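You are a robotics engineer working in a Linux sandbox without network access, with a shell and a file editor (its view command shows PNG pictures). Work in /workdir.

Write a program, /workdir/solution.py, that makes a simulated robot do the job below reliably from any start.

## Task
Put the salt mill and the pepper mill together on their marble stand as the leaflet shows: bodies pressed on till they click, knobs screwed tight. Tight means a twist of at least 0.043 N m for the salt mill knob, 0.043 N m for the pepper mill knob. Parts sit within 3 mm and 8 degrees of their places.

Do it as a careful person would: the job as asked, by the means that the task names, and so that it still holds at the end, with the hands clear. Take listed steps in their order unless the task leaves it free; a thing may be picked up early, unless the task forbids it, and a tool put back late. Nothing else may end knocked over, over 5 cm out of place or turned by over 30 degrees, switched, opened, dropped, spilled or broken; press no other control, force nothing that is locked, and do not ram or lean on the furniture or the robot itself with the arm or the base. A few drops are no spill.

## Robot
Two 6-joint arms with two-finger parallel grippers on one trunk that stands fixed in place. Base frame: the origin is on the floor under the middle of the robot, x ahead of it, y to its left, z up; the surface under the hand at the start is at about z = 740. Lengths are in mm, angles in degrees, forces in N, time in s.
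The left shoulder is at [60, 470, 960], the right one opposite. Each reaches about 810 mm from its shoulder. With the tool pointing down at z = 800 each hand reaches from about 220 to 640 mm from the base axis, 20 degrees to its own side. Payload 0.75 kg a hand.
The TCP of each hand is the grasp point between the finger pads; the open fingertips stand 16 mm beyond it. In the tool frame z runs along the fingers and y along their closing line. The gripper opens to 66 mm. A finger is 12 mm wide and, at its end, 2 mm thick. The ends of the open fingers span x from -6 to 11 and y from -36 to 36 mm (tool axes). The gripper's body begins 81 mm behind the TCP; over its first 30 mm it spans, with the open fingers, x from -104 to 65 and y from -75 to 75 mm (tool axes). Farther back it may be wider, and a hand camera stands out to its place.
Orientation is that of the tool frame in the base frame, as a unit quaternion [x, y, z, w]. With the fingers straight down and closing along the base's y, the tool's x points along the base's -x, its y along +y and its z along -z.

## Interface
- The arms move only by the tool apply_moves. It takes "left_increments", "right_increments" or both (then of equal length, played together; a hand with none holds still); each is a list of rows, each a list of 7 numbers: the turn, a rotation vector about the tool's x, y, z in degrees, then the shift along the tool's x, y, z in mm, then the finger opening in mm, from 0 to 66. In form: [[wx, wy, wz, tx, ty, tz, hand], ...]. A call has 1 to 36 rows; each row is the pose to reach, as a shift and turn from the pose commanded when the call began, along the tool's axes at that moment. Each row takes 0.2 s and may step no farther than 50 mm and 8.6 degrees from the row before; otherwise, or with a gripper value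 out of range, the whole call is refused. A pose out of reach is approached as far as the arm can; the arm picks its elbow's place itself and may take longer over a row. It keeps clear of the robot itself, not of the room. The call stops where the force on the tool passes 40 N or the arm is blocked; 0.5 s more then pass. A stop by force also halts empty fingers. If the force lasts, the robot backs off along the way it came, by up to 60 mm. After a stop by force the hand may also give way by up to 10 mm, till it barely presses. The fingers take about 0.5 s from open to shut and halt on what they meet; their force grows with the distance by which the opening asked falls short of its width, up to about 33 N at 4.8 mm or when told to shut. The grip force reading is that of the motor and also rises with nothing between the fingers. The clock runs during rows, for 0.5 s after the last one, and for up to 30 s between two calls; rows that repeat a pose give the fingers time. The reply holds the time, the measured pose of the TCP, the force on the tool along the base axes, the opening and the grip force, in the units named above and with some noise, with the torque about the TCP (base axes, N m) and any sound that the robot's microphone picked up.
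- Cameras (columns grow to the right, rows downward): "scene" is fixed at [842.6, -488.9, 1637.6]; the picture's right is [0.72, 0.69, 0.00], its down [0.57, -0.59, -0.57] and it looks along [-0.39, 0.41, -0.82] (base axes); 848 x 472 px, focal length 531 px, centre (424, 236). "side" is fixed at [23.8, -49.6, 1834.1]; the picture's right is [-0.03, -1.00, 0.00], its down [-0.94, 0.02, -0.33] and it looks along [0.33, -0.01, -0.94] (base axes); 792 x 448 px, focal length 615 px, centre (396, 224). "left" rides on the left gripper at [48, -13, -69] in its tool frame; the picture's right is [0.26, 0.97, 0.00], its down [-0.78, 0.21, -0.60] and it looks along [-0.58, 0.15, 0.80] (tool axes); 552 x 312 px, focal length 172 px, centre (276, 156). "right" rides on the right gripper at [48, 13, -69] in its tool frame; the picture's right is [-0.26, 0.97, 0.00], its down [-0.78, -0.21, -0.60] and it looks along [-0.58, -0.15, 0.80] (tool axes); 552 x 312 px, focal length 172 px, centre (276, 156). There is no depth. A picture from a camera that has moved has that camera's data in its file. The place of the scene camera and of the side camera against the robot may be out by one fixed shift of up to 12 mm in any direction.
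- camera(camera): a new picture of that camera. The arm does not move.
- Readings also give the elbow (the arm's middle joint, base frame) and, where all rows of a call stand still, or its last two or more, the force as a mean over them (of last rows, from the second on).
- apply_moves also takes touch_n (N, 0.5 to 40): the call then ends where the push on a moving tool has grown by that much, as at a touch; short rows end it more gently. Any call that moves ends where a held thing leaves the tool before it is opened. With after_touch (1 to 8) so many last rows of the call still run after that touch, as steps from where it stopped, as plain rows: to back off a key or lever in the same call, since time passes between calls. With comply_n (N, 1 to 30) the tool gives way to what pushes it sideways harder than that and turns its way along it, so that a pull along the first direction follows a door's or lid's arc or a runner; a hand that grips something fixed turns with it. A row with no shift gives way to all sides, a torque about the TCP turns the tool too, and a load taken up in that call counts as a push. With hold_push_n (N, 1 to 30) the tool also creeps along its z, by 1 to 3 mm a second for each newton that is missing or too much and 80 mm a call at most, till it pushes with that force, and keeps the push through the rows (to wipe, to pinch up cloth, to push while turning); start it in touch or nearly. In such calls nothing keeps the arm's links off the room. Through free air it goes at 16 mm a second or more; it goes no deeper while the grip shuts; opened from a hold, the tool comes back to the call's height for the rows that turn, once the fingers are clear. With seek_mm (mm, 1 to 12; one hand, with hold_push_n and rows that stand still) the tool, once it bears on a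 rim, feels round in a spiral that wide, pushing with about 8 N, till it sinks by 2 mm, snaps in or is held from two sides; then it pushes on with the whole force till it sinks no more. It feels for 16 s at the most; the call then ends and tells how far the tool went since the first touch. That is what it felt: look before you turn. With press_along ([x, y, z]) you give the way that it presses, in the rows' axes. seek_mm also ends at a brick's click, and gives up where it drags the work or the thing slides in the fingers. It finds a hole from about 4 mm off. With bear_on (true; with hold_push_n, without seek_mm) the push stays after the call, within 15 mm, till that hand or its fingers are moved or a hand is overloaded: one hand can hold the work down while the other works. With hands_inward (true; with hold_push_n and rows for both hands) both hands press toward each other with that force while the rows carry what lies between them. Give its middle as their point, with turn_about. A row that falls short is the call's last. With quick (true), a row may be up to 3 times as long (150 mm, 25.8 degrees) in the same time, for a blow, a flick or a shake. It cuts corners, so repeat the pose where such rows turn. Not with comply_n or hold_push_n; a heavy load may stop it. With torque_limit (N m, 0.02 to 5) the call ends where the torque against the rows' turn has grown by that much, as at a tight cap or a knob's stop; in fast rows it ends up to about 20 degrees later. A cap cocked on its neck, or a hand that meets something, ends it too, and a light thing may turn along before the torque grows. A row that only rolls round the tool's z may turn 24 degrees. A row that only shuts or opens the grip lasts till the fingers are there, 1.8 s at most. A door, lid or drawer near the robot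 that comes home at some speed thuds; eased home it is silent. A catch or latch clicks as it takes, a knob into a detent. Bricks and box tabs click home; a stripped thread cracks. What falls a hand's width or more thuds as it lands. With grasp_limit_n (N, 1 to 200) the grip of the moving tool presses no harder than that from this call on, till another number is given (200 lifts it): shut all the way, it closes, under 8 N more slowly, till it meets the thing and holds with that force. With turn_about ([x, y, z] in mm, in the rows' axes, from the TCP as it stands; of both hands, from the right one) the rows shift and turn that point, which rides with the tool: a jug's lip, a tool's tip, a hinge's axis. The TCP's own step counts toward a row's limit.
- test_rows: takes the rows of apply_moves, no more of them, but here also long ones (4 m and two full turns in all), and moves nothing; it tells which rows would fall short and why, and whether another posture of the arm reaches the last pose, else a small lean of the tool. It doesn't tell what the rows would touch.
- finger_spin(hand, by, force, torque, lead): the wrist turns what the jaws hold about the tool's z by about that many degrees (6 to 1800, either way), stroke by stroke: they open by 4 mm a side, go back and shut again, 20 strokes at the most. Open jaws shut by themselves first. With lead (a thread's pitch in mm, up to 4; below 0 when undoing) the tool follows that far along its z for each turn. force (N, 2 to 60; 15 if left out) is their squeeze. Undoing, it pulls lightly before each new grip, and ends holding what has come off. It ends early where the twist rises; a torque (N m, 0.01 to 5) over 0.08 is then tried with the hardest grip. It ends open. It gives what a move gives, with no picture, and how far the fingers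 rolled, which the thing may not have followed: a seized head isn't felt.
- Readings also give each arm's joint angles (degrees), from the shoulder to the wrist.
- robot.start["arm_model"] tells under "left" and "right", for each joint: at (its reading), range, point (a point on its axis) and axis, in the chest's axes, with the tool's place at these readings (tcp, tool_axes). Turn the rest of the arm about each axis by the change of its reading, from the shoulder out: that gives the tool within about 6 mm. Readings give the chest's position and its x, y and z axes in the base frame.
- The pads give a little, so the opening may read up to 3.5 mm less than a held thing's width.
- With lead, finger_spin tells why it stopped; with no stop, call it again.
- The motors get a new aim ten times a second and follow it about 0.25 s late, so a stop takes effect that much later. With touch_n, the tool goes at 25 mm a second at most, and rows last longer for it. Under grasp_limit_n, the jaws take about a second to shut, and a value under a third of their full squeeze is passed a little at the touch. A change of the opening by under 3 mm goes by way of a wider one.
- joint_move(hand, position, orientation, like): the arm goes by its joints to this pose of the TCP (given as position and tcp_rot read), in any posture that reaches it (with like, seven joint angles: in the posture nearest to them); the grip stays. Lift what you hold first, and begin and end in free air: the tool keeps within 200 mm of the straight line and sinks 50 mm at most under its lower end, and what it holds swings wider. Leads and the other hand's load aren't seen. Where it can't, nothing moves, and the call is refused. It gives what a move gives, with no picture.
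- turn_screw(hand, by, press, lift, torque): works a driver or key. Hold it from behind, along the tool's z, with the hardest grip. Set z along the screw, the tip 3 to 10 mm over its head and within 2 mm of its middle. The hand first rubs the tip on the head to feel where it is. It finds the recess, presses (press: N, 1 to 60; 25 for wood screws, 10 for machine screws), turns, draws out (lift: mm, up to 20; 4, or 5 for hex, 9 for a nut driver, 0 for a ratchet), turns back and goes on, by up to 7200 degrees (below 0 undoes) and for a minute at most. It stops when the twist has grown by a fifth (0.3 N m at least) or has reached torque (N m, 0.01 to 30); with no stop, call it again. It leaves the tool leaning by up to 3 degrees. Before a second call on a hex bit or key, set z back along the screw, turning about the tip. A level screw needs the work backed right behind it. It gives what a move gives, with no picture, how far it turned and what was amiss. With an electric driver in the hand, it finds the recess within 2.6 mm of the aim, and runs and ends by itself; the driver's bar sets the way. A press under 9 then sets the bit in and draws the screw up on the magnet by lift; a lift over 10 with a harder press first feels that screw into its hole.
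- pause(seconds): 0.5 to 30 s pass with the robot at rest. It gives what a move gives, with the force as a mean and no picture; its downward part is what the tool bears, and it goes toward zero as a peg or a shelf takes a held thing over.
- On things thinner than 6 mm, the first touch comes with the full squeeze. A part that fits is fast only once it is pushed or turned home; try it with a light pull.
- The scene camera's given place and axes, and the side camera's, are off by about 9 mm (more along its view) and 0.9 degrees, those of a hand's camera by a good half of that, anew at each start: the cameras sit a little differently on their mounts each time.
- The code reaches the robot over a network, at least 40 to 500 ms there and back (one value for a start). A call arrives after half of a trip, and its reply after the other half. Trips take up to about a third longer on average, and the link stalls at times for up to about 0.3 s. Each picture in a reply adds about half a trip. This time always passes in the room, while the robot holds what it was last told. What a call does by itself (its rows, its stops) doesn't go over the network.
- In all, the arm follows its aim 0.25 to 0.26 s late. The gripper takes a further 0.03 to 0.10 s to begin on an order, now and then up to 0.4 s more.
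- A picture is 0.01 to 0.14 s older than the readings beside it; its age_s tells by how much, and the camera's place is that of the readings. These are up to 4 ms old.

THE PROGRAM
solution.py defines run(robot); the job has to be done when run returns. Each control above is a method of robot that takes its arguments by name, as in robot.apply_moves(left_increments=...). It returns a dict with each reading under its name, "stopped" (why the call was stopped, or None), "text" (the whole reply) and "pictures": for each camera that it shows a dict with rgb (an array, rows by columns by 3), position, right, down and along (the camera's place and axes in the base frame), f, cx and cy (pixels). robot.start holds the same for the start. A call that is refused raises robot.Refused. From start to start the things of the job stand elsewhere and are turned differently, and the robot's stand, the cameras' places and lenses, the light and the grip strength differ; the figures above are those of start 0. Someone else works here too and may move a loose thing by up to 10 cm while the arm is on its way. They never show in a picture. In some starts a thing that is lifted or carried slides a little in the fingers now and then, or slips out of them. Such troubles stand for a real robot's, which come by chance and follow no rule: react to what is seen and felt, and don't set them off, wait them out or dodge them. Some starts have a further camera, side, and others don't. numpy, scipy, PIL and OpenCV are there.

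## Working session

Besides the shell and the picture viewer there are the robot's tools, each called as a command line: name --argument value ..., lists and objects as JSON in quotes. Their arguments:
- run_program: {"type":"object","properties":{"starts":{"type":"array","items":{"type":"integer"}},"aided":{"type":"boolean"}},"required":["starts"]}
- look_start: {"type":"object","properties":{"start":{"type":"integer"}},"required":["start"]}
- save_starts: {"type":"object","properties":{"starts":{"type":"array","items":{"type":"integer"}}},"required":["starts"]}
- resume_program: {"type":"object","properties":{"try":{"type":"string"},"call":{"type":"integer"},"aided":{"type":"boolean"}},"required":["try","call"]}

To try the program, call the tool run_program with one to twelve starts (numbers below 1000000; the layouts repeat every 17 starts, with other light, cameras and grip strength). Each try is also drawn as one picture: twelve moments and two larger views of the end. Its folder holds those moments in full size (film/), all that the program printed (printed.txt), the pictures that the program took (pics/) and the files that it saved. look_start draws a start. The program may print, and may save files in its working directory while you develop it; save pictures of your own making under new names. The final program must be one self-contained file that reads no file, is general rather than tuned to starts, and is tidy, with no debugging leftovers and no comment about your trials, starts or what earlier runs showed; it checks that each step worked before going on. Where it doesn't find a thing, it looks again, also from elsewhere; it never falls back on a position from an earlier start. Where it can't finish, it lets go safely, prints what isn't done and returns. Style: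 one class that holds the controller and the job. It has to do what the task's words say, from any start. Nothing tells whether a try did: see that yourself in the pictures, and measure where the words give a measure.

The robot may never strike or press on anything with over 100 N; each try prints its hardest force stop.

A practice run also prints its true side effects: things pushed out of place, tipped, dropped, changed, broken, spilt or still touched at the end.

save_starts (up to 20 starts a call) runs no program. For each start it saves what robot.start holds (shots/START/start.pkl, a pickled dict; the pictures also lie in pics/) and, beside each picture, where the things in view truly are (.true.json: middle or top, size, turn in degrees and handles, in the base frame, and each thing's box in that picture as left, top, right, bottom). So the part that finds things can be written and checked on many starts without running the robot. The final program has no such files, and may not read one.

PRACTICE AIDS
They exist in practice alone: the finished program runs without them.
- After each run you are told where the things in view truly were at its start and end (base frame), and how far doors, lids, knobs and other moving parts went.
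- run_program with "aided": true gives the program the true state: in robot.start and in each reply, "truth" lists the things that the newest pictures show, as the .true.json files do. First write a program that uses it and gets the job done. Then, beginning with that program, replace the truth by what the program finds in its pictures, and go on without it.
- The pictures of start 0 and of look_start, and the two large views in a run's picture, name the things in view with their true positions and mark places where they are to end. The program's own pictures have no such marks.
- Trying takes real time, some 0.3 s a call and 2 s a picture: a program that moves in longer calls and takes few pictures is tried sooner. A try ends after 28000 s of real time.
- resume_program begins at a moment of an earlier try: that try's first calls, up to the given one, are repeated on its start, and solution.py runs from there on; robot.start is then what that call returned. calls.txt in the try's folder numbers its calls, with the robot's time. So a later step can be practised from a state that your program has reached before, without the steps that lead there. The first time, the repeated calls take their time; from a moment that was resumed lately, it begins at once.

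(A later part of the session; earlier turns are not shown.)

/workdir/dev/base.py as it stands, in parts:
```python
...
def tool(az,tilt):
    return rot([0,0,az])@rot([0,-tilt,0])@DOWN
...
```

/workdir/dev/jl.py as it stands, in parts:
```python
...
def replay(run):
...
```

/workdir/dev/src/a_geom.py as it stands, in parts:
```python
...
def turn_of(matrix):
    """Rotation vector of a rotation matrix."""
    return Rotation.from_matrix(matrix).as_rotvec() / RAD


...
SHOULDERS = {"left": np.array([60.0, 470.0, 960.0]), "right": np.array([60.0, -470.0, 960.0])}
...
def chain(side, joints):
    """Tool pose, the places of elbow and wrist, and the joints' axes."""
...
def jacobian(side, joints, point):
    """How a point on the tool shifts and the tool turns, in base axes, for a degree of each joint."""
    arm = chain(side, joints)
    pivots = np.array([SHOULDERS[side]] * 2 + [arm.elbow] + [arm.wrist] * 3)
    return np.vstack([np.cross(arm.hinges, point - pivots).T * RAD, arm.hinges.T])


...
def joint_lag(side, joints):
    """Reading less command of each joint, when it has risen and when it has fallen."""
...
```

```bash
cd /workdir/dev; cat src/g_job.py
```

```text
    # ------------------------------------------------------------ taking stock

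    def withdraw(self, arm):
        """Takes a hand out from among the things, by the way that was planned for it."""
        way, arm.way_out = arm.way_out, []
        if way:
            self.relax(arm)
            if not arm.held and arm.opening < arm.span:
                self.grip(arm, arm.span)
            self.glide(arm, *way, pace=12.0, free=False)

    def park(self, *arms):
        for arm in arms:
            self.withdraw(arm)
        for arm in arms:
            if np.abs(arm.joints - self.parked(arm)).max() > 6:
                self.travel(arm, self.parked(arm))

    def survey(self, jitter=0.0, near=None):
        """Pictures of the table, or of what lies near some places, by the free hands and from above everything."""
        self.park(*self.arms)
        self.floor, views = ABOVE_ALL, []
        try:
            for arm, mirror in zip(self.arms, (1, -1)):
                outlooks = OUTLOOKS + jitter * self.random.uniform(-1, 1, OUTLOOKS.shape) * [25, 40, 20, 5]
                for x, y, heading, tilt in outlooks * [1, mirror, mirror, 1]:
                    joints, awkward = self.joints_for(arm, pose([x, y, ABOVE_ALL + 35], pointing(heading, tilt)), 1)
                    wanted = near is None or norm(near - [x + 40, y]).min() < 260
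                    if wanted and np.isfinite(awkward) and not arm.held:
                        self.grip(arm, 66)
                        self.travel(arm, joints)
                        views.append(self.picture(arm))
                self.park(arm)
        finally:
            self.floor = TABLE
        return views

    def close_looks(self, part):
        """Pictures of a part from two sides."""
        point, views = apply(self.frame(part), part.form.middle), []
        for arm in sorted(self.arms, key=lambda arm: norm(SHOULDERS[arm.side] - point)):
            while len(views) < 2 and not arm.held:
                joints = self.plan_view(arm, point, 110, 40, views[0].camera[:3, 3] if views else None)
                if joints is None:
                    break
                self.travel(arm, joints)
                views.append(self.picture(arm))
            self.park(arm)
        return views

    def identify(self, views):
        """Finds the missing things in some pictures; parts that are not plain to see there get a closer look."""
        doubtful = [part for part in self.find_things(views) if part.merit < 0.33 or lean(self.frame(part)) > 5]
        for part in doubtful:
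            views += self.close_looks(part)
        for part in doubtful:
            self.lose(part)
        if doubtful:
            self.find_things(views)

    def search(self):
        """Looks for what is missing: around where it was, then over the whole table from new places."""
        places = [self.frame(thing)[:2, 3] for thing in self.lost if not thing.parent]
        for near in [np.array(places)] * bool(places) + [None, None]:
            views = self.survey(near is None, near) if self.missing() else []
            if views:
                self.identify(views)
        self.given_up = self.missing()

    def take_stock(self):
        views = self.survey()
        if not self.all_of("board"):
            self.calibrate(views)
        self.identify(views)

    def locate(self, kind, mill):
        """A part that is needed now, with the stand and all other things in their known places."""
        needed = [(kind, mill), ("stand", None)]
        if any(name in needed or name not in self.given_up for name in self.missing()):
            self.search()
        for name in needed:
            if not self.thing(*name):
                raise RuntimeError(f"the {name[0]} is not to be found")
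        return self.thing(kind, mill)

    # ------------------------------------------------------------ picking

    def around(self, place, reach):
        """The loose parts near a place."""
        return [thing for thing in self.things if thing.kind in PARTS and not thing.parent
                and norm((self.frame(thing)[:3, 3] - place)[:2]) < reach]

    def confirm(self, arm, part):
        """Looks at a part and at its neighbours; fails if one of them has gone."""
        view, place = self.picture(arm), self.frame(part)[:3, 3]
        for thing in [part] + [other for other in self.around(place, 160) if other is not part]:
            match = self.track(view, thing)
            if match is not None and match < (PRESENT if thing is part else GONE):
                self.lose(thing)
                raise RuntimeError(f"the {thing.kind} is not where it was")

    def reach(self, arm, part, hold, opening, *others):
        """Brings open fingers round a part, in a pose given in the part's axes, looking on the way."""
        arm.span, arm.way_out = opening, [self.frame(arm.tool)]
        for way in (30, 5):
            self.glide(arm, backed(self.frame(part) @ hold, way), pace=12.0)
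            view = self.picture(arm)
            matches = [self.track(view, thing) for thing in (part, *others)]
            if matches[0] is not None and matches[0] < GONE and not part.fitted:
                self.lose(part)
                raise RuntimeError(f"the {part.kind} is not where it was")
        self.settle(arm, self.frame(part) @ hold)

    def settle(self, arm, goal):
        """Brings the fingertips to a near pose."""
        for _ in range(4):
            tool = self.frame(arm.tool)
            if norm((goal - tool)[:3, 3]) > 0.7 or norm(turn_of(goal[:3, :3] @ tool[:3, :3].T)) > 1.5:
                self.nudge(arm, tool, goal, (0.4, 0.5, 1, 1))

    def pinch(self, arm, kind, force):
        """Shuts the fingers; fails unless they meet something as wide as that part."""
        self.grip(arm, 0, force)
        if abs(arm.width - PARTS[kind].width) > 4:
            raise RuntimeError(f"the fingers have missed the {kind}")

    def loosen(self, part, slack):
        """A held part may have slid or swivelled between the pads by about this much."""
        self.doubt(part, slack * np.array([1, 0.2, 1, 0.5, 1.5, 0.5]), invert(part.local) @ PINCH)

    def pick(self, part, plan):
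        """Takes a part up."""
        arm, frame, height = plan.arm, self.frame(part), PARTS[part.kind].hold
        self.grip(arm, plan.opening)
        self.travel(arm, plan.joints)
        on_edge = self.ground(frame[None, :3, 3])[1][0] < part.form.radius + 3
        self.doubt(part, [1.5] * 3 + [1 + 9 * on_edge] * 2 + [0], pose(part.form.middle))
        self.confirm(arm, part)
        frame = self.frame(part)
        lift, bend = self.lift_for(frame), np.sign(arm.joints[4:5])
        if self.rate_picks(arm, frame[None] @ plan.hold, bend, plan.opening, lift)[1][0] > plan.pick_cost + 6:
            raise RuntimeError(f"the {part.kind} has to be taken another way")
        self.reach(arm, part, plan.hold, plan.opening)
        self.pinch(arm, part.kind, GRIP_FORCE)
        self.attach(part, arm.tool)
        arm.held, part.fitted = part, False
        axis, pinched = part.local[:3, 2], apply(part.local, UP * height)
        axes = turn(np.cross(axis, unit(axis * [1, 0, 1])) / RAD) @ part.local[:3, :3]
        part.local = pose(pinched * [1, 0, 1] - height * axes[:, 2], axes)
        arm.way_out = [shifted(self.frame(arm.tool), UP * way) for way in (8, lift)]
        self.withdraw(arm)
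        self.loosen(part, 2.0)
        self.track(self.picture(arm), part)

    # ------------------------------------------------------------ putting

    def plan_put(self, arm, goal, rise):
        """The postures by which a hand can lower what it holds onto a goal, and then leave it."""
        puts = self.plan_puts(arm, arm.held, invert(arm.held.local)[None], goal, rise)
        if not np.isfinite(puts.cost.min()):
            raise RuntimeError(f"the {arm.held.kind} cannot be put down as it is held")
        return puts.joints[puts.cost.argmin()]

    def let_go(self, arm, parent=None):
        """Opens the fingers and leaves the part that they held."""
        part, arm.held = arm.held, None
        self.attach(part, parent)
        arm.span, arm.way_out = opening_for(part.kind), retreat_from(self.frame(arm.tool))
        self.withdraw(arm)

    def set_down(self, arm, goal):
        """Puts what a hand holds in a resting pose on a free spot."""
        part = arm.held
        self.travel(arm, self.plan_put(arm, goal, HOVER)[0])
        self.loosen(part, 1.5)
        self.track(self.picture(arm), part)
        frame = self.frame(part)
        goal = pose(goal[:3, 3], turn(np.cross(frame[:3, 2], goal[:3, 2]) / RAD) @ frame[:3, :3])
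        arm.way_out = [self.frame(arm.tool)]
        self.glide(arm, shifted(goal, 6 * UP) @ invert(part.local), pace=10.0)
        for height in (2, -2.5):
            self.nudge(arm, self.frame(part), shifted(goal, height * UP), (1, 0.5, 1, 3), free=False)
        self.let_go(arm)
        self.doubt(part, [1.5] * 3 + [2, 2, 0])
        self.confirm(arm, part)

    def relay(self, part, goal, rise):
        """Moves a part to a free spot from which it can be taken to a goal."""
        plan, stop = self.plan_relay(part, goal, rise)
        self.pick(part, plan)
        self.set_down(plan.arm, stop)
        self.park(*self.arms)

    def on_axis(self, mill, guide, height):
        """The point of a mill's axis at a height above the stand, going by the stand or by one of the parts."""
        if guide == "stand":
            return apply(self.frame(self.thing(guide)), SEATS[mill] + UP * height)
        if not self.thing(guide, mill):
            raise RuntimeError(f"the {guide} is not in its place")
        return apply(self.frame(self.thing(guide, mill)), UP * (height - PARTS[guide].rest))

    def destination(self, part):
        """Where the fingers let a part go, and how far above that its way down begins."""
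        spec = PARTS[part.kind]
        return pose(self.on_axis(part.mill, "stand", spec.release)), spec.gates[0][0] + HOVER - spec.release

    def offset(self, part, guide):
        """How far a part's bottom is beside its mill's axis, and how high above the stand."""
        bottom = self.frame(part)[:3, 3]
        height = bottom[2] - self.on_axis(part.mill, guide, 0)[2]
        return (bottom - self.on_axis(part.mill, guide, height))[:2], height

    def watch(self, arms, part, slack=0.3):
        """Looks at a part and at what stands of its mill; gives each thing's best match."""
        if any(arm.held is part for arm in self.arms):
            self.loosen(part, slack)
        things = [self.thing("stand")] + [thing for thing in self.things if thing.mill == part.mill and thing.fitted]
        things += [] if part.fitted else [part]
        matches = {}
        for arm in arms:
            view = self.picture(arm)
            for thing in things:
                match = self.track(view, thing)
                if match is not None:
                    matches[thing.kind] = max(match, matches.get(thing.kind, 0))
        return matches

    def steer(self, arm, part, guide, height, aside=(0, 0), free=True):
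        """Takes a held part, upright, to a near height on its mill's axis."""
        frame = self.frame(part)
        goal = pose(self.on_axis(part.mill, guide, height) + [*aside, 0], upright(frame) @ frame[:3, :3])
        self.nudge(arm, frame, goal, (0.3, 0.8, 0.7, 3), free)

    def descend(self, arm, part, guide, bottom, step, aside=(0, 0), free=True):
        """Lowers a held part along its mill's axis, unless it is held up on the way."""
        start = self.offset(part, guide)[1]
        for height in np.linspace(start, bottom, int(abs(start - bottom) / step) + 2)[1:]:
            self.steer(arm, part, guide, height, aside, free)
            if self.offset(part, guide)[1] > height + 5:
                return

    def align(self, arms, part, guide, height, slack, aside):
        """Corrects a held part's place above a gate until the pictures show it within the slack."""
        self.steer(arms[0], part, guide, height, aside)
        for _ in range(7):
            self.watch(arms, part)
            beside, now = self.offset(part, guide)
            if norm(beside - aside) < slack and abs(now - height) < 2 and lean(self.frame(part)) < 1 + slack:
                return
            self.steer(arms[0], part, guide, np.clip(now, height - 0.5, height + 1), aside)

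    def thread(self, arms, part, gate, guide, slack):
        """Gets a held part through a gate: lines it up, pushes lightly and, if it sits on the rim, tries beside."""
        arm, release = arms[0], PARTS[part.kind].release
        for aside in slack * np.r_[np.zeros((2, 2)), headings_at(1.5, 5), headings_at(3, 7)]:
            self.align(arms, part, guide, gate + 2.5, slack, aside)
            self.descend(arm, part, guide, max(gate - 7, release - 2.5), 4.5, aside, free=False)
            self.watch(arms, part, 0.8)
            if self.offset(part, guide)[1] < max(gate - 3, release + 2.2):
                return
            self.steer(arm, part, guide, gate + 5, aside, free=False)
        raise RuntimeError(f"the {part.kind} does not go on")

    def twist_home(self, arm, top):
        """Turns a held top to and fro, pushing lightly, until its square hole drops over the shaft."""
        rest, tool, angles = PARTS["top"].rest, self.frame(arm.tool), np.arange(-90, 91, 7.5)
        pivot = pose(self.frame(top)[:3, 3])
        tools = pivot @ pose(axes=about(2, angles)) @ invert(pivot) @ tool
        paths, bends = np.stack([tools, shifted(tools, -14 * UP)], 1), np.full(len(angles), np.sign(arm.joints[4]))
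        cost = self.rate(arm, paths, bends, opening_for("top"), ignore=[top])[1]
        blocked = np.r_[-97.5, angles[(cost > cost[12] + 8) & (angles != 0)], 97.5]
        near, far = sorted([blocked[blocked < 0].max() + 7.5, blocked[blocked > 0].min() - 7.5], key=abs)
        near *= abs(far) < 90
        for start, end in ((0, near), (near, far)):
            for angle in np.linspace(start, end, round(abs(end - start) / 7.5) + 1)[1:]:
                height = self.offset(top, "shaft")[1]
                if height < rest + 10:
                    return
                turned = about(2, angle) @ tool[:3, :3] @ top.local[:3, :3]
                goal = pose(self.on_axis(top.mill, "shaft", height - 4), turned)
                self.command(arm, self.aims_for(arm, [self.joints_for(arm, goal @ invert(top.local))[0]]))

    def clicked(self):
        return self.sounds[-1:] == ["snap"]

    def press(self, arm, part):
        """Pushes a held part down, harder and harder, until the body under it clicks."""
        tool = self.frame(arm.tool)
        for depth in (4, 7, 10, 14, 18, 23):
            if not self.clicked():
                self.glide(arm, shifted(tool, -depth * UP), free=False)
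        if not self.clicked():
            raise RuntimeError(f"the {part.mill} body does not click")

    def insert(self, arm, part):
        """Puts a held part on its mill, with the other hand looking on from the side."""
        spec, watcher, stand = PARTS[part.kind], self.other(arm), self.thing("stand")
        path = self.plan_put(arm, *self.destination(part))
        self.travel(arm, path[0])
        point, eye = self.on_axis(part.mill, "stand", spec.watch), self.frame(arm.camera)[:3, 3]
        joints, arms = self.plan_view(watcher, point, 110, 60, eye, path), [arm]
        if joints is not None:
            self.grip(watcher, 66)
            self.travel(watcher, joints)
            arms.append(watcher)
        matches = self.watch(arms, part, 1.5)
        if max(matches.get(kind, 0) for kind in ("stand", "foot", "shaft")) < GONE:
            self.lose(stand)
            raise RuntimeError("the stand is not where it was")
        self.steer(arm, part, spec.gates[0][1], spec.gates[0][0] + 18)
        self.watch(arms, part, 0.8)
        arm.way_out = [self.frame(arm.tool)]
        if part.kind == "body":
            self.sounds = ["pop"]
        for gate, guide, slack in spec.gates:
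            self.descend(arm, part, guide if gate < 20 else "shaft", gate + 8, 15, free=gate == spec.gates[0][0])
            self.thread(arms, part, gate, guide, slack)
        if part.kind == "top":
            self.descend(arm, part, guide, spec.release + 6, 4, free=False)
            self.twist_home(arm, part)
        if self.offset(part, guide)[1] > spec.release + 2.2:
            self.descend(arm, part, guide, spec.release - 1, 7 if part.kind == "top" else 15, free=False)
        if self.sounds[-1:] == ["pop"] and part.kind != "knob":
            self.press(arm, part)
        self.let_go(arm, stand)
        self.inspect(arms, part, guide)

    def inspect(self, arms, part, guide):
        """Checks by the pictures that a part has come to rest in its place."""
        spec, frame = PARTS[part.kind], self.frame(part)
        fall = max(self.offset(part, guide)[1] - spec.rest, 0)
        frame = shifted(frame, -fall * UP)
        part.local = invert(self.frame(part.parent)) @ frame
        self.doubt(part, [1, 1, 0.7 + 0.4 * fall, 2, 2, 0])
        for _ in range(2):
            match = self.watch(arms, part).get(part.kind)
        beside, height = self.offset(part, "stand" if part.kind == "foot" else "foot")
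        if match is not None and match < GONE:
            self.lose(part)
            raise RuntimeError(f"the {part.kind} has not stayed on the mill")
        if norm(beside) > 2 + 0.015 * height or abs(height - spec.rest) > 2.5 or lean(self.frame(part)) > 5:
            self.attach(part, None)
            raise RuntimeError(f"the {part.kind} does not sit right")
        part.fitted = True
        if part.kind == "top":
            self.centre_on(part, self.thing("shaft", part.mill), part.form.height, 0.4)

    def fit(self, kind, mill):
        """One of the leaflet's steps, for one mill."""
        for relays_left in (2, 1, 0):
            part = self.locate(kind, mill)
            goal, rise = self.destination(part)
            plan = self.plan_transfer(part, self.frame(part), goal, rise)
            if plan.cost < AWKWARD or np.isfinite(plan.cost) and not relays_left:
                break
            self.relay(part, goal, rise)
        else:
            raise RuntimeError(f"the {kind} cannot be gripped")
        self.pick(part, plan)
        self.insert(plan.arm, part)

    def hemmed_in(self):
        """The parts that no hand could get at when their turn comes, with the mills built so far."""
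        parts = [self.thing(kind, mill) for kind in PARTS for mill in SEATS]
        parts = [(part, part.local) for part in parts if part and not part.parent]
        found = []
        for part, frame in parts:
            if min(norm((frame[:3, 3] - self.on_axis(mill, "stand", 0))[:2]) for mill in SEATS) < 190:
                heading, tilt, bend = grid(np.arange(0, 360, 15), GRASP_TILTS, (1, -1))
                tools = squared(frame) @ grasps(PARTS[part.kind].hold, heading, tilt)
                costs = [self.rate_picks(arm, tools, bend, opening_for(part.kind), 60)[1].min() for arm in self.arms]
                found += [part] * bool(min(costs) > 9 and part.kind not in ("foot", "shaft"))
            part.local = pose(self.on_axis(part.mill, "stand", PARTS[part.kind].rest))
        for part, frame in parts:
            part.local = frame
        return found

    def make_room(self, kind, mill):
        part = self.locate(kind, mill)
        self.relay(part, *self.destination(part))

    # ------------------------------------------------------------ screwing

    def tighten(self, mill):
        """Screws a knob down in strokes against the mill's top, until it has stopped sinking and resists."""
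        top, knob = self.thing("top", mill), self.thing("knob", mill)
        plan = self.plan_screwing(top)
        still, moving = plan.hands
        for hand in plan.hands:
            self.grip(hand.arm, SCREWING[hand.kind].opening)
            self.travel(hand.arm, hand.joints)
            self.watch([hand.arm], knob)
            self.reach(hand.arm, top, hand.hold, SCREWING[hand.kind].opening, knob)
            if hand is still:
                self.pinch(hand.arm, hand.kind, SCREWING[hand.kind].force)
                self.relax(hand.arm)
        arm, spec, sweep = moving.arm, SCREWING[moving.kind], STROKE_STEP * (len(plan.stroke) - 1) / 360
        turns, seated = 0, 0
        while seated < 1.5:
            if turns > 14:
                raise RuntimeError(f"the {mill} knob does not go down")
            tools = self.frame(top) @ plan.stroke
            self.settle(arm, tools[0])
            self.pinch(arm, moving.kind, spec.force)
            arm.way_out = [backed(self.frame(arm.tool), 70)]
            self.glide(arm, *shifted(tools[1:], -UP * (moving.kind == "knob")), free=False)
            self.twists = arm.moment[2], still.arm.moment[2]
            self.grip(arm, spec.opening)
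            self.glide(arm, *tools[-2::-1])
            self.doubt(knob, [0.1, 0.1, 0.5, 0.2, 0.2, 0])
            self.watch(self.arms, knob)
            gap = apply(invert(self.frame(top)), self.frame(knob)[:3, 3])[2] - top.form.height
            self.gap = gap
            turns += sweep
            seated += sweep * (turns > 6 and gap < 1.2)
        self.withdraw(arm)
        if self.sounds[-1:] == ["pop"]:
            self.press(still.arm, top)

    # ------------------------------------------------------------ the job

    def tidy_up(self):
        """Gets the hands empty and out of the way."""
        self.park(*self.arms)
        for arm in self.arms:
            for spot in itertools.islice(self.free_spots(arm.held), 6) if arm.held else ():
                try:
                    self.set_down(arm, pose(spot))
                except RuntimeError as trouble:
                    print(f"Setting down: {trouble}.")
                self.park(arm)
                if not arm.held:
                    break

    def persist(self, name, step, *arguments, attempts=6):
        """Does a step, beginning it anew whenever it fails; tells whether it was done."""
        for _ in range(attempts):
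            try:
                self.tidy_up()
                step(*arguments)
                return True
            except (RuntimeError, self.robot.Refused) as trouble:
                print(f"{name}: {trouble}.")
        return False

    def run(self):
        steps = [(f"{mill} {kind}", self.fit, kind, mill) for kind in PARTS for mill in SEATS]
        for mill, place in zip(SEATS, (len(steps) - 1, len(steps) + 1)):
            steps.insert(place, (f"{mill} knob's tightening", self.tighten, mill))
        undone, stuck = [], set()
        if not self.persist("Looking round", self.take_stock, attempts=3):
            stuck = set(SEATS)
        elif self.thing("stand"):
            for part in self.hemmed_in():
                self.persist("Making room", self.make_room, part.kind, part.mill, attempts=3)
        for step in steps:
            if step[-1] in stuck or not self.persist(*step):
                stuck.add(step[-1])
                undone.append(step[0])
        self.persist("Clearing the hands", self.tidy_up, attempts=3)
        print("Not done: " + ", ".join(undone) + "." if undone else "Both mills are together, their knobs tight.")


def run(robot):
    MillJob(robot).run()
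```

```bash
cd /workdir/dev; cat x1.py jl.py; python jl.py ../runs/033_start0 0 400 2>&1 | head -5; ls /workdir/runs | tail -8
```

```text
def run(robot):
    TAP[0]=robot=Tap(robot); j=MillJob(robot); rnd=np.random.default_rng(1)
    try:
        j.park(*j.arms)
        a=j.arms[0]; x,y,h,t=(430,-60,-48,40)
        j.travel(a,j.joints_for(a,pose([x,y,1000],pointing(h,t)),1)[0])
        for k,steps in ((2,[1.5]+[.1]*10+[.4]*5+[1.]*3+[-2]+[-.1]*8),(4,[-1]+[-.1]*8+[-.4]*4+[-1.]*3+[1]+[.1]*6),(1,[2.5]+[.1]*8+[.4]*4),(0,[.5]+[.05]*8),(3,[1]+[.15]*8)):
            for d in steps:
                j.command(a,[a.aim+d*np.eye(6)[k]],8)
            j.call(a,'pause',seconds=1.0)
        for i in range(24):
            j.command(a,[a.aim+np.array([0,0,1,0,-1,0])*(.15 if i<10 else .5 if i<18 else 1.5)],8)
    finally: pickle.dump(robot.log,open('log.pkl','wb'))
from off import *
def replay(run):
    L=pickle.load(open(f'/workdir/runs/{run}/log.pkl','rb')); out=[]; cmd={}; q={}
    def rd(r,s): return solve(s,MillJob.read_pose(s,r),np.copysign(1,r[s+'_joint angles'][5]))[0]
    for s in SHOULDERS: cmd[s]=MillJob.read_pose(s,L[0][2]); q[s]=rd(L[0][2],s)
    aim=dict(q)
    for n,(name,kw,r) in enumerate(L):
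        if name=='joint_move': s=kw['hand']; cmd[s]=pose(kw['position'],Rotation.from_quat(kw['orientation']).as_matrix()); rows=0
        elif name=='apply_moves':
            s='left' if 'left_increments' in kw else 'right'; w=np.array(kw[s+'_increments'][-1]); cmd[s]=cmd[s]@pose(w[3:6],turn(w[:3])); rows=len(kw[s+'_increments'])
        else: continue
        if r['stopped']: cmd[s]=MillJob.read_pose(s,r)
        new=rd(r,s); a=solve(s,cmd[s],np.sign(new[4]))[0]
        out.append(Record(n=n,side=s,name=name,rows=rows,aim0=aim[s],aim=a,q0=q[s],q=new,t=r['time_s'],F=np.array(r[s+'_wrist_force']),w=r[s+'_grip_width']))
        aim[s]=a
        for u in SHOULDERS: q[u]=rd(r,u)
    return out
if __name__=='__main__':
    lo,hi=map(int,sys.argv[2:4])
    for m in replay(sys.argv[1]):
        if lo<=m.n<=hi: print(m.n,m.side[0],m.rows,'dA',m.aim-m.aim0,'dq',m.q-m.q0,'lag',m.q-m.aim,*( ['q',m.q.round(0),joint_lag(m.side,m.q)[:,1:3].ravel()] if m.rows==0 else []))
1 l 0 dA [ 56.49 -66.1   73.66  -0.33  -9.36  56.12] dq [ 56.31 -65.32  73.54  -0.25  -9.01  56.07] lag [-0.18  0.78 -0.12  0.09  0.35 -0.05] q [ -0. -17. 109.  -0.  88.   0.] [ 0.03 -0.08  0.64  0.96]
3 r 0 dA [-16.15 -30.8   30.61   0.23  -1.31 -16.14] dq [-15.93 -30.03  30.57   0.15  -1.03 -15.94] lag [ 0.26  0.8  -0.06 -0.09  0.27  0.13] q [  0. -17. 110.   0.  88.  -0.] [ 0.03 -0.08  0.64  0.96]
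5 l 0 dA [-57.03  63.33 -62.9    8.2  -40.99 -12.52] dq [-57.26  63.21 -62.6    8.31 -40.16 -12.8 ] lag [-0.36  0.61  0.44  0.19  0.97 -0.16] q [-57.  46.  47.   8.  47. -12.] [ 0.33 -0.08  2.06  1.11]
7 l 2 dA [-0.   0.   1.5 -0.   0.   0. ] dq [ 0.26  0.01  1.39 -0.08 -1.15  0.07] lag [-0.1   0.62  0.33  0.11 -0.19 -0.08]
8 l 1 dA [ 0.  -0.   0.1 -0.  -0.  -0. ] dq [ 0.03  0.05 -0.02  0.01  0.11  0.03] lag [-0.07  0.68  0.21  0.12 -0.07 -0.05]
029_start30
029_start31
029_start32
029_start33
030_start0
031_start0
032_start0
033_start0
```

```bash
cd /workdir/dev; python - <<'E'
from jl import *
for m in replay('033_start0'):
    if m.n<7: continue
    a=chain('left',m.aim).tool; q=chain('left',m.q).tool
    e=np.r_[q[:3,3]-a[:3,3],turn_of(q[:3,:3]@a[:3,:3].T)]
    print(m.n,'dA',' '.join('%5.2f'%x for x in m.aim-m.aim0),'|dq',' '.join('%5.2f'%x for x in m.q-m.q0),'|lag',' '.join('%5.2f'%x for x in m.q-m.aim),'|e',' '.join('%5.1f'%x for x in e[:3]))
E
```

```text
7 dA -0.00  0.00  1.50 -0.00  0.00  0.00 |dq  0.26  0.01  1.39 -0.08 -1.15  0.07 |lag -0.10  0.62  0.33  0.11 -0.19 -0.08 |e  -0.8  -0.4  -9.0
8 dA  0.00 -0.00  0.10 -0.00 -0.00 -0.00 |dq  0.03  0.05 -0.02  0.01  0.11  0.03 |lag -0.07  0.68  0.21  0.12 -0.07 -0.05 |e  -0.4  -0.3  -9.0
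9 dA -0.00  0.00  0.10  0.00  0.00  0.00 |dq  0.05 -0.04  0.14 -0.17  0.45  0.17 |lag -0.02  0.63  0.25 -0.05  0.38  0.11 |e  -1.0   1.1  -9.9
10 dA  0.00  0.00  0.10 -0.00  0.00  0.00 |dq  0.00  0.00  0.00  0.00  0.00  0.00 |lag -0.02  0.63  0.15 -0.05  0.38  0.11 |e  -0.8   0.8  -9.1
11 dA -0.00  0.00  0.10  0.00 -0.00 -0.00 |dq  0.00  0.00  0.03  0.00 -0.03 -0.01 |lag -0.02  0.64  0.08 -0.05  0.35  0.11 |e  -0.6   0.6  -8.6
12 dA  0.00 -0.00  0.10 -0.00  0.00  0.00 |dq -0.01 -0.00  0.12  0.02 -0.11 -0.03 |lag -0.03  0.64  0.10 -0.02  0.23  0.07 |e  -0.6   0.3  -8.4
13 dA  0.00 -0.00  0.10  0.00 -0.00  0.00 |dq  0.02  0.05  0.16  0.00 -0.24  0.03 |lag -0.01  0.69  0.16 -0.02 -0.01  0.11 |e  -0.2  -0.1  -8.9
14 dA -0.00  0.00  0.10  0.00  0.00 -0.00 |dq -0.03 -0.01  0.25  0.06 -0.23 -0.08 |lag -0.04  0.68  0.31  0.03 -0.25  0.02 |e  -0.3  -0.3  -9.3
15 dA  0.00  0.00  0.10 -0.00  0.00  0.00 |dq  0.04  0.06  0.08 -0.13  0.57  0.15 |lag  0.00  0.73  0.29 -0.09  0.32  0.17 |e  -0.9   1.1 -11.1
16 dA  0.00 -0.00  0.10  0.00  0.00 -0.00 |dq -0.04  0.13 -0.26  0.13  0.20 -0.07 |lag -0.03  0.86 -0.07  0.04  0.52  0.10 |e  -0.5   0.6 -10.3
17 dA  0.00  0.00  0.10 -0.00 -0.00 -0.00 |dq  0.00  0.00  0.03  0.00 -0.03 -0.01 |lag -0.03  0.87 -0.14  0.04  0.48  0.09 |e  -0.3   0.3  -9.7
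18 dA  0.00 -0.00  0.40  0.00 -0.00  0.00 |dq  0.04 -0.00  0.26 -0.19  0.11  0.18 |lag  0.01  0.87 -0.28 -0.14  0.59  0.27 |e  -0.2   0.2  -9.0
19 dA  0.00  0.00  0.40 -0.00  0.00  0.00 |dq -0.08 -0.00  0.89  0.38 -0.47 -0.39 |lag -0.07  0.86  0.22  0.23  0.12 -0.12 |e  -0.5   0.5 -11.4
20 dA -0.00 -0.00  0.40  0.00  0.00  0.00 |dq  0.06  0.01  0.41 -0.25 -0.12  0.09 |lag -0.01  0.87  0.23 -0.02 -0.00 -0.03 |e  -0.4   0.3 -11.4
21 dA  0.00 -0.00  0.40  0.00 -0.00 -0.00 |dq -0.03  0.01  0.28 -0.00  0.16  0.03 |lag -0.04  0.88  0.10 -0.02  0.16  0.00 |e  -0.7   0.2 -10.8
22 dA  0.00 -0.00  0.40  0.00 -0.00 -0.00 |dq -0.04 -0.02  0.64  0.31 -0.20 -0.29 |lag -0.09  0.86  0.35  0.29 -0.05 -0.28 |e  -0.7   0.5 -11.8
23 dA -0.00  0.00  1.00  0.00  0.00  0.00 |dq  0.06 -0.05  1.22 -0.41 -0.07  0.26 |lag -0.02  0.80  0.57 -0.12 -0.11 -0.03 |e  -1.4   1.0 -12.8
24 dA  0.00 -0.00  1.00  0.00 -0.00 -0.00 |dq -0.07  0.05  0.44  0.32  0.23 -0.17 |lag -0.09  0.86  0.01  0.21  0.12 -0.19 |e  -0.5   0.1  -9.7
25 dA  0.00  0.00  1.00 -0.00 -0.00  0.00 |dq  0.07  0.05  1.34 -0.27 -0.06  0.29 |lag -0.02  0.91  0.35 -0.06  0.06  0.10 |e  -1.2   1.1 -12.5
26 dA  0.00 -0.00 -2.00 -0.00  0.00  0.00 |dq -0.03 -0.07 -1.83  0.23  0.33 -0.19 |lag -0.05  0.84  0.51  0.17  0.38 -0.09 |e  -1.6   2.3 -13.7
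27 dA -0.00  0.00 -0.10  0.00 -0.00 -0.00 |dq  0.00  0.05 -0.26 -0.03  0.21  0.04 |lag -0.05  0.89  0.35  0.14  0.59 -0.05 |e  -1.6   2.3 -13.5
28 dA  0.00  0.00 -0.10 -0.00  0.00 -0.00 |dq -0.01 -0.00 -0.14 -0.07 -0.36 -0.06 |lag -0.06  0.89  0.31  0.07  0.24 -0.11 |e  -1.3   1.1 -12.5
29 dA -0.00  0.00 -0.10  0.00  0.00  0.00 |dq -0.01  0.02 -0.03  0.00  0.02 -0.01 |lag -0.07  0.91  0.38  0.08  0.25 -0.12 |e  -1.4   1.3 -13.2
30 dA  0.00 -0.00 -0.10 -0.00  0.00  0.00 |dq  0.00 -0.00 -0.01 -0.00  0.02  0.00 |lag -0.07  0.90  0.46  0.08  0.27 -0.11 |e  -1.6   1.6 -13.9
31 dA -0.00 -0.00 -0.10  0.00 -0.00 -0.00 |dq  0.02  0.01 -0.01 -0.11  0.09  0.08 |lag -0.05  0.91  0.55 -0.03  0.36 -0.03 |e  -1.9   2.1 -14.8
32 dA  0.00  0.00 -0.10 -0.00  0.00  0.00 |dq  0.00  0.03 -0.08 -0.01  0.06  0.02 |lag -0.04  0.94  0.57 -0.04  0.41 -0.02 |e  -2.0   2.3 -15.3
33 dA  0.00 -0.00 -0.10  0.00 -0.00 -0.00 |dq  0.00  0.01 -0.74  0.00  0.44  0.01 |lag -0.04  0.95 -0.07 -0.04  0.85 -0.00 |e  -1.3   1.5 -11.7
34 dA  0.00  0.00 -0.10 -0.00  0.00  0.00 |dq  0.01 -0.03 -0.01 -0.01  0.03  0.01 |lag -0.04  0.92  0.02 -0.05  0.89  0.01 |e  -1.5   1.9 -12.2
36 dA -0.00  0.00  0.00  0.00 -1.00 -0.00 |dq -0.02  0.04 -0.14  0.05 -0.91 -0.11 |lag -0.05  0.96 -0.12 -0.00  0.98 -0.10 |e  -1.3   1.6 -11.8
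37 dA  0.00  0.00  0.00 -0.00 -0.10 -0.00 |dq  0.00  0.00  0.00  0.00  0.00  0.00 |lag -0.05  0.96 -0.12 -0.00  1.08 -0.10 |e  -1.4   1.8 -12.0
38 dA  0.00  0.00  0.00  0.00 -0.10  0.00 |dq  0.00 -0.00  0.11  0.08 -0.81 -0.00 |lag -0.05  0.96 -0.01  0.08  0.37 -0.10 |e  -0.6   0.5 -11.4
39 dA  0.00  0.00  0.00 -0.00 -0.10  0.00 |dq  0.00  0.00  0.01  0.00 -0.02 -0.00 |lag -0.05  0.96  0.00  0.08  0.45 -0.11 |e  -0.7   0.7 -11.7
40 dA -0.00  0.00  0.00  0.00 -0.10 -0.00 |dq  0.00  0.00  0.01  0.00 -0.02 -0.00 |lag -0.05  0.97  0.01  0.08  0.53 -0.11 |e  -0.8   1.0 -12.0
41 dA  0.00  0.00  0.00 -0.00 -0.10  0.00 |dq -0.01 -0.00  0.01  0.06 -0.01 -0.15 |lag -0.06  0.96  0.03  0.14  0.62 -0.26 |e  -0.9   1.2 -12.2
42 dA  0.00  0.00  0.00  0.00 -0.10 -0.00 |dq  0.00  0.00  0.01  0.00 -0.02 -0.00 |lag -0.06  0.97  0.04  0.15  0.70 -0.27 |e  -1.0   1.5 -12.5
43 dA -0.00 -0.00 -0.00 -0.00 -0.10  0.00 |dq  0.00  0.00  0.00  0.00  0.00  0.00 |lag -0.06  0.97  0.04  0.15  0.80 -0.27 |e  -1.2   1.7 -12.7
44 dA -0.00  0.00  0.00 -0.00 -0.10 -0.00 |dq  0.03  0.02  0.01  0.36 -0.58 -0.25 |lag -0.03  0.99  0.05  0.50  0.33 -0.52 |e   0.4   1.2 -11.9
45 dA  0.00 -0.00  0.00 -0.00 -0.40  0.00 |dq -0.01  0.00 -0.01 -0.65  0.01  0.84 |lag -0.04  1.00  0.03 -0.15  0.74  0.33 |e  -1.5   1.3 -13.0
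46 dA  0.00  0.00  0.00  0.00 -0.40 -0.00 |dq -0.01  0.09 -0.21 -0.02 -0.19 -0.12 |lag -0.05  1.09 -0.17 -0.17  0.94  0.21 |e  -1.4   1.0 -13.0
47 dA  0.00 -0.00  0.00 -0.00 -0.40  0.00 |dq -0.06 -0.05  0.15  0.16 -0.64 -0.09 |lag -0.11  1.03 -0.02 -0.01  0.71  0.12 |e  -1.6   0.7 -12.9
48 dA -0.00 -0.00  0.00  0.00 -0.40 -0.00 |dq -0.01 -0.06  0.15  0.14 -0.80 -0.15 |lag -0.11  0.97  0.13  0.13  0.31 -0.03 |e  -1.2   0.3 -12.5
49 dA  0.00  0.00  0.00  0.00 -1.00 -0.00 |dq  0.11  0.04  0.02 -0.38 -1.09  0.47 |lag -0.00  1.02  0.14 -0.25  0.22  0.44 |e  -0.8   0.3 -13.2
50 dA  0.00  0.00 -0.00  0.00 -1.00  0.00 |dq -0.00 -0.00 -0.01 -0.06 -0.95 -0.00 |lag -0.00  1.02  0.14 -0.31  0.27  0.44 |e  -0.9   0.3 -13.2
51 dA  0.00  0.00  0.00 -0.00 -1.00  0.00 |dq -0.02  0.01 -0.01  0.10 -0.44 -0.17 |lag -0.02  1.03  0.13 -0.21  0.83  0.28 |e  -1.5   1.5 -14.7
52 dA  0.00  0.00 -0.00 -0.00  1.00  0.00 |dq -0.01 -0.03  0.32  0.13 -0.21  0.01 |lag -0.03  1.00  0.45 -0.09 -0.38  0.28 |e  -0.6  -0.3 -13.8
53 dA  0.00 -0.00  0.00  0.00  0.10 -0.00 |dq  0.01  0.09  0.07 -0.04  0.12 -0.02 |lag -0.02  1.09  0.52 -0.12 -0.37  0.26 |e  -0.7  -0.1 -15.4
54 dA  0.00 -0.00  0.00  0.00  0.10 -0.00 |dq -0.07 -0.01 -0.03  0.55  0.88 -0.54 |lag -0.08  1.08  0.49  0.43  0.42 -0.27 |e  -1.1   2.0 -16.7
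55 dA  0.00 -0.00  0.00 -0.00  0.10  0.00 |dq  0.04 -0.03  0.07 -0.21 -0.30  0.17 |lag -0.04  1.05  0.56  0.22  0.01 -0.10 |e  -0.8   1.3 -16.1
56 dA  0.00  0.00 -0.00 -0.00  0.10  0.00 |dq  0.03 -0.04  0.06 -0.32 -0.07  0.08 |lag -0.01  1.01  0.62 -0.11 -0.16 -0.02 |e  -1.1   0.8 -15.7
57 dA  0.00 -0.00  0.00  0.00  0.10  0.00 |dq -0.01 -0.01  0.04  0.01 -0.02 -0.02 |lag -0.02  1.00  0.66 -0.09 -0.28 -0.04 |e  -1.1   0.6 -15.6
58 dA  0.00  0.00  0.00 -0.00  0.10  0.00 |dq -0.03  0.04 -0.07  0.17  0.14 -0.16 |lag -0.06  1.04  0.59  0.08 -0.24 -0.20 |e  -1.0   0.5 -15.6
60 dA  0.00  2.50  0.00  0.00 -0.00 -0.00 |dq  0.04  1.91 -0.00 -0.14  0.20  0.11 |lag -0.02  0.45  0.58 -0.06 -0.04 -0.10 |e  -1.4   1.5  -9.2
61 dA  0.00  0.10 -0.00 -0.00  0.00  0.00 |dq -0.02  0.18 -0.01  0.29  0.13 -0.06 |lag -0.04  0.53  0.57  0.23  0.08 -0.16 |e  -1.2   2.0 -10.2
62 dA -0.00  0.10 -0.00  0.00  0.00 -0.00 |dq -0.01  0.04  0.02  0.02 -0.06 -0.02 |lag -0.05  0.47  0.59  0.24  0.02 -0.18 |e  -1.2   1.9  -9.6
63 dA  0.00  0.10 -0.00 -0.00 -0.00  0.00 |dq -0.02  0.13 -0.15  0.02  0.03 -0.03 |lag -0.07  0.50  0.44  0.26  0.05 -0.20 |e  -1.1   1.4  -8.8
64 dA  0.00  0.10  0.00  0.00 -0.00 -0.00 |dq  0.03  0.03  0.16 -0.03 -0.35  0.01 |lag -0.04  0.43  0.60  0.23 -0.30 -0.20 |e  -0.8   1.2  -8.5
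65 dA  0.00  0.10  0.00 -0.00 -0.00 -0.00 |dq  0.01  0.53 -0.57 -0.07  0.82  0.24 |lag -0.02  0.86  0.04  0.16  0.52  0.04 |e  -0.7   1.6 -11.0
66 dA -0.00  0.10 -0.00 -0.00  0.00  0.00 |dq  0.01  0.02 -0.01 -0.01 -0.01  0.01 |lag -0.01  0.77  0.02  0.15  0.51  0.05 |e  -0.6   1.6  -9.9
67 dA -0.00  0.10 -0.00  0.00  0.00 -0.00 |dq  0.03 -0.02  0.15 -0.13 -0.39 -0.00 |lag  0.01  0.66  0.17  0.02  0.12  0.05 |e  -0.4   1.1  -8.9
68 dA  0.00  0.10  0.00 -0.00 -0.00  0.00 |dq -0.03  0.07  0.03  0.12 -0.02  0.01 |lag -0.02  0.63  0.20  0.14  0.10  0.06 |e  -0.5   1.0  -8.7
69 dA -0.00  0.40 -0.00  0.00  0.00 -0.00 |dq -0.04  0.29  0.05 -0.32  0.17 -0.09 |lag -0.06  0.52  0.25 -0.18  0.27 -0.03 |e  -1.8   1.0  -8.2
70 dA -0.00  0.40  0.00  0.00  0.00 -0.00 |dq  0.02  0.59 -0.07 -0.08  0.35  0.18 |lag -0.04  0.71  0.18 -0.26  0.62  0.15 |e  -2.2   1.8 -10.6
71 dA  0.00  0.40 -0.00 -0.00  0.00  0.00 |dq  0.00  0.34 -0.15 -0.02 -0.37  0.03 |lag -0.04  0.65  0.02 -0.28  0.24  0.18 |e  -1.4   0.4  -8.1
72 dA  0.00  0.40 -0.00  0.00 -0.00  0.00 |dq -0.00  0.40  0.15  0.11 -0.20 -0.04 |lag -0.04  0.65  0.18 -0.17  0.04  0.14 |e  -1.3   0.5  -8.8
74 dA  0.50 -0.00  0.00  0.00 -0.00 -0.00 |dq  0.45  0.13  0.00  0.01 -0.04  0.17 |lag -0.09  0.78  0.18 -0.16 -0.00  0.31 |e  -1.7   0.2 -10.2
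75 dA  0.05  0.00  0.00 -0.00  0.00 -0.00 |dq  0.01  0.00 -0.01  0.05  0.04 -0.17 |lag -0.12  0.78  0.17 -0.11  0.03  0.14 |e  -2.0   0.1 -10.2
76 dA  0.05  0.00 -0.00  0.00  0.00  0.00 |dq  0.04  0.04 -0.05 -0.04  0.01  0.06 |lag -0.13  0.82  0.12 -0.15  0.04  0.20 |e  -2.1  -0.2 -10.3
77 dA  0.05 -0.00  0.00 -0.00  0.00  0.00 |dq  0.05  0.00  0.03 -0.04 -0.04  0.07 |lag -0.13  0.82  0.15 -0.19 -0.00  0.27 |e  -2.1  -0.2 -10.5
78 dA  0.05  0.00 -0.00 -0.00 -0.00  0.00 |dq  0.03 -0.01 -0.04  0.25  0.28 -0.35 |lag -0.15  0.81  0.12  0.06  0.28 -0.08 |e  -2.1   0.6 -10.6
79 dA  0.05  0.00  0.00  0.00  0.00 -0.00 |dq -0.03 -0.01  0.09  0.26 -0.09 -0.18 |lag -0.22  0.80  0.21  0.32  0.18 -0.25 |e  -2.4   0.4 -10.8
80 dA  0.05  0.00  0.00 -0.00 -0.00  0.00 |dq  0.04 -0.03  0.07 -0.02 -0.05  0.04 |lag -0.24  0.77  0.27  0.30  0.14 -0.21 |e  -2.6   0.4 -10.9
81 dA  0.05 -0.00  0.00  0.00  0.00 -0.00 |dq  0.10  0.11 -0.25 -0.16  0.40  0.17 |lag -0.19  0.88  0.02  0.14  0.54 -0.04 |e  -2.5   0.8 -11.2
82 dA  0.05  0.00  0.00  0.00  0.00 -0.00 |dq  0.01  0.01 -0.02 -0.01  0.01  0.02 |lag -0.23  0.89 -0.00  0.13  0.55 -0.02 |e  -2.8   0.5 -11.2
84 dA  0.00  0.00  0.00  1.00 -0.00  0.00 |dq  0.10 -0.02  0.10  0.68 -0.13 -0.12 |lag -0.13  0.87  0.10 -0.19  0.42 -0.14 |e  -2.6   0.7 -11.5
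85 dA  0.00  0.00  0.00  0.15  0.00  0.00 |dq  0.05 -0.04  0.12 -0.17 -0.19  0.17 |lag -0.08  0.83  0.22 -0.51  0.24  0.03 |e  -2.8   0.6 -11.6
86 dA -0.00  0.00  0.00  0.15  0.00 -0.00 |dq -0.03 -0.00  0.05  0.97 -0.09 -0.29 |lag -0.11  0.83  0.27  0.31  0.15 -0.27 |e  -1.5   1.3 -11.5
87 dA  0.00  0.00  0.00  0.15 -0.00 -0.00 |dq  0.05  0.05 -0.12 -0.20  0.15  0.29 |lag -0.06  0.88  0.15 -0.05  0.30  0.02 |e  -1.6   1.2 -11.7
88 dA -0.00  0.00  0.00  0.15  0.00 -0.00 |dq -0.03 -0.05  0.15  0.20 -0.19 -0.27 |lag -0.10  0.83  0.30  0.00  0.11 -0.25 |e  -1.9   1.0 -11.8
89 dA  0.00  0.00  0.00  0.15 -0.00 -0.00 |dq  0.00  0.02  0.03  0.01 -0.04 -0.01 |lag -0.10  0.85  0.33 -0.14  0.07 -0.26 |e  -2.2   0.8 -12.2
90 dA  0.00  0.00 -0.00  0.15  0.00 -0.00 |dq  0.00 -0.04  0.06  0.15  0.08  0.20 |lag -0.09  0.81  0.39 -0.14  0.15 -0.07 |e  -2.4   1.3 -12.3
91 dA  0.00  0.00  0.00  0.15  0.00 -0.00 |dq  0.04  0.03 -0.02  0.05  0.05  0.12 |lag -0.06  0.84  0.37 -0.24  0.20  0.06 |e  -2.3   1.5 -12.7
92 dA  0.00  0.00  0.00  0.15  0.00  0.00 |dq -0.04  0.09 -0.21  0.27  0.26 -0.15 |lag -0.09  0.93  0.17 -0.12  0.46 -0.09 |e  -2.3   1.4 -12.6
94 dA  0.00  0.00  0.15 -0.00 -0.15  0.00 |dq  0.01  0.04 -0.09 -0.02  0.05  0.03 |lag -0.08  0.97 -0.08 -0.14  0.66 -0.06 |e  -1.9   1.2 -11.8
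95 dA  0.00 -0.00  0.15 -0.00 -0.15  0.00 |dq  0.01 -0.03  0.05 -0.03 -0.18  0.01 |lag -0.08  0.94 -0.17 -0.17  0.63 -0.06 |e  -1.7   0.8 -10.7
96 dA  0.00 -0.00  0.15  0.00 -0.15 -0.00 |dq  0.00  0.03  0.05  0.01 -0.07 -0.02 |lag -0.08  0.97 -0.28 -0.16  0.71 -0.08 |e  -1.6   0.7 -10.4
97 dA  0.00  0.00  0.15 -0.00 -0.15  0.00 |dq -0.03 -0.08  0.50  0.20 -0.53 -0.16 |lag -0.10  0.88  0.07  0.04  0.33 -0.23 |e  -1.7   0.9 -11.1
98 dA -0.00  0.00  0.15  0.00 -0.15 -0.00 |dq  0.02  0.03  0.04 -0.01 -0.07  0.02 |lag -0.08  0.92 -0.04  0.03  0.41 -0.22 |e  -1.3   0.9 -10.9
99 dA  0.00 -0.00  0.15  0.00 -0.15  0.00 |dq -0.01  0.02 -0.03  0.01  0.00 -0.01 |lag -0.08  0.94 -0.22  0.04  0.56 -0.23 |e  -1.2   0.7 -10.2
100 dA  0.00  0.00  0.15  0.00 -0.15 -0.00 |dq -0.03  0.01  0.11  0.21 -0.17 -0.33 |lag -0.11  0.95 -0.25  0.25  0.54 -0.55 |e  -0.9   0.6  -9.9
101 dA -0.00 -0.00  0.15  0.00 -0.15 -0.00 |dq  0.06 -0.04  0.44 -0.22 -0.22  0.25 |lag -0.05  0.91  0.03  0.02  0.46 -0.31 |e  -1.4   1.5 -11.4
102 dA  0.00  0.00  0.15 -0.00 -0.15  0.00 |dq -0.03  0.08  0.16  0.10 -0.19  0.15 |lag -0.08  0.99  0.05  0.12  0.42 -0.16 |e  -1.5   1.4 -12.3
103 dA  0.00 -0.00  0.15  0.00 -0.15 -0.00 |dq -0.01 -0.03  0.15  0.07 -0.23  0.08 |lag -0.09  0.96  0.04  0.19  0.35 -0.08 |e  -1.4   1.2 -11.7
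104 dA -0.00  0.00  0.50  0.00 -0.50 -0.00 |dq  0.01 -0.01  0.36 -0.01 -0.69 -0.02 |lag -0.08  0.95 -0.10  0.18  0.16 -0.10 |e  -0.7   0.3 -10.2
105 dA  0.00  0.00  0.50 -0.00 -0.50  0.00 |dq  0.02  0.03  0.02 -0.01 -0.06  0.02 |lag -0.06  0.98 -0.58  0.17  0.60 -0.08 |e   0.0   0.0  -8.1
106 dA  0.00  0.00  0.50  0.00 -0.50  0.00 |dq  0.01 -0.01  0.60 -0.04 -0.49  0.06 |lag -0.05  0.97 -0.48  0.13  0.61 -0.02 |e  -0.2   0.4  -8.7
107 dA  0.00 -0.00  0.50  0.00 -0.50 -0.00 |dq -0.04 -0.00  0.64 -0.00 -0.57 -0.29 |lag -0.09  0.97 -0.33  0.13  0.53 -0.32 |e  -0.8   0.5  -9.6
108 dA -0.00 -0.00  0.50 -0.00 -0.50  0.00 |dq  0.04 -0.02  0.31 -0.32 -0.46  0.33 |lag -0.05  0.95 -0.53 -0.18  0.58  0.01 |e  -0.7  -0.2  -8.2
109 dA  0.00  0.00  0.50 -0.00 -0.50  0.00 |dq -0.02  0.06  0.65  0.28 -0.58  0.09 |lag -0.07  1.02 -0.38  0.10  0.50  0.10 |e  -0.6   0.4  -9.7
110 dA  0.00 -0.00  0.50  0.00 -0.50 -0.00 |dq  0.04  0.01  0.29 -0.17 -0.36  0.20 |lag -0.03  1.03 -0.59 -0.07  0.63  0.31 |e  -0.2   0.1  -8.6
111 dA  0.00  0.00  0.50 -0.00 -0.50 -0.00 |dq -0.04  0.04  0.49  0.05 -0.43 -0.14 |lag -0.07  1.06 -0.60 -0.02  0.71  0.16 |e  -0.6   0.1  -9.1
112 dA  0.00  0.00  1.50 -0.00 -1.50  0.00 |dq  0.04 -0.06  1.48  0.37 -1.41 -0.52 |lag -0.02  1.01 -0.62  0.35  0.79 -0.35 |e   0.4   0.9  -8.4
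113 dA -0.00  0.00  1.50 -0.00 -1.50 -0.00 |dq -0.07  0.00  1.15 -0.36 -1.11  0.38 |lag -0.09  1.01 -0.96 -0.01  1.19  0.03 |e  -0.4  -0.1  -6.9
114 dA  0.00 -0.00  1.50  0.00 -1.50 -0.00 |dq  0.05  0.06  1.63  0.20 -1.63 -0.49 |lag -0.04  1.07 -0.83  0.19  1.06 -0.46 |e   0.1   0.7  -8.2
115 dA  0.00  0.00  1.50 -0.00 -1.50  0.00 |dq -0.01  0.03  1.45 -0.48 -1.34  0.50 |lag -0.05  1.10 -0.88 -0.29  1.22  0.03 |e  -0.8   0.4  -8.6
116 dA -0.00 -0.00  1.50  0.00 -1.50 -0.00 |dq -0.04  0.03  2.23  0.64 -2.35 -0.38 |lag -0.09  1.13 -0.15  0.35  0.36 -0.35 |e  -1.4   1.6 -11.9
117 dA  0.00 -0.00  1.50 -0.00 -1.50  0.00 |dq -0.04 -0.04  1.09 -0.48 -1.00  0.55 |lag -0.13  1.08 -0.56 -0.13  0.86  0.20 |e  -1.8   0.5  -9.8
```

```bash
cd /workdir/dev; cat > fitlag.py <<'E'
from jl import *
from scipy.optimize import minimize
runs=['030_start0','031_start0','032_start0','033_start0']
M={r:replay(r) for r in runs}
for r in runs:
    for m in M[r]:
        m.band=joint_lag(m.side,m.q); m.J=jacobian(m.side,m.q,chain(m.side,m.q).tool[:3,3])
        m.small=m.name=='apply_moves' and np.abs(m.aim-m.aim0).max()<4 and np.abs(m.aim-m.aim0).max()>1e-3
# drop contact moves of run 030: keep only those with the tool high or marked free
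def resid(p,j):
    k,hs,g,g2,h0=p; out=[]
    for r in runs[1:]:
        c={s:0. for s in SHOULDERS}; w={s:0. for s in SHOULDERS}
        for m in M[r]:
            mid=m.band[:,j].mean()+c[m.side]; h=max(hs*(m.band[1,j]-m.band[0,j])/2+h0+w[m.side],0)
            x=m.q0[j]-m.aim[j]-mid
            t=np.clip(k*x,-h,h)
            e=m.q[j]-m.aim[j]-mid-t
            if m.small: out.append(e)
            c[m.side]+=g*e
            if abs(k*x)>h: w[m.side]+=g2*e*np.sign(x)
    return np.array(out)
R=[]
for j in range(6):
    best=min((minimize(lambda p:(resid(p,j)**2).mean(),p0,method='Nelder-Mead',options=dict(maxfev=500)) for p0 in ([1,1,.3,.1,.01],[.4,1,.2,.05,.01])),key=lambda r:r.fun)
    print(j,best.x,np.sqrt(best.fun),'old',np.sqrt((resid([1,1,.35,.35,0],j)**2).mean()),'const',np.sqrt((resid([0,0,.2,0,0],j)**2).mean())); R.append(resid(best.x,j))
R=np.array(R).T; S=[m for r in runs[1:] for m in M[r] if m.small]
E=np.array([m.J@e for m,e in zip(S,R)]); print(len(E),np.sqrt((E**2).mean(0)),np.median(np.abs(E),0)); print(np.corrcoef(R.T))
E
python fitlag.py
```

```text
0 [0.55 0.98 0.16 0.05 0.01] 0.05654026202724394 old 0.06546839785855431 const 0.09013887105709381
1 [1.01 1.03 0.12 0.07 0.  ] 0.11262542818746564 old 0.12595217686138369 const 0.5670500240772339
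2 [0.79 0.45 0.1  0.07 0.02] 0.2451314456762414 old 0.27875434810255556 const 0.31456316374946386
3 [0.49 0.91 0.   0.07 0.01] 0.18056770826583132 old 0.20148106228204765 const 0.19661212667154812
4 [ 1.87 -0.05  0.06  0.08  0.02] 0.24671463342522024 old 0.2882648453369488 const 0.27134025303699655
5 [ 0.56  0.7  -0.01  0.08  0.01] 0.20646588821829012 old 0.2236505373041491 const 0.22505198232008125
204 [0.56 0.62 1.21 0.17 0.13 0.13] [0.3  0.34 0.64 0.11 0.09 0.07]
[[ 1.   -0.24  0.13 -0.5  -0.02  0.5 ]
 [-0.24  1.   -0.59  0.13  0.43 -0.05]
 [ 0.13 -0.59  1.    0.01 -0.73 -0.02]
 [-0.5   0.13  0.01  1.   -0.05 -0.82]
 [-0.02  0.43 -0.73 -0.05  1.    0.06]
 [ 0.5  -0.05 -0.02 -0.82  0.06  1.  ]]
```

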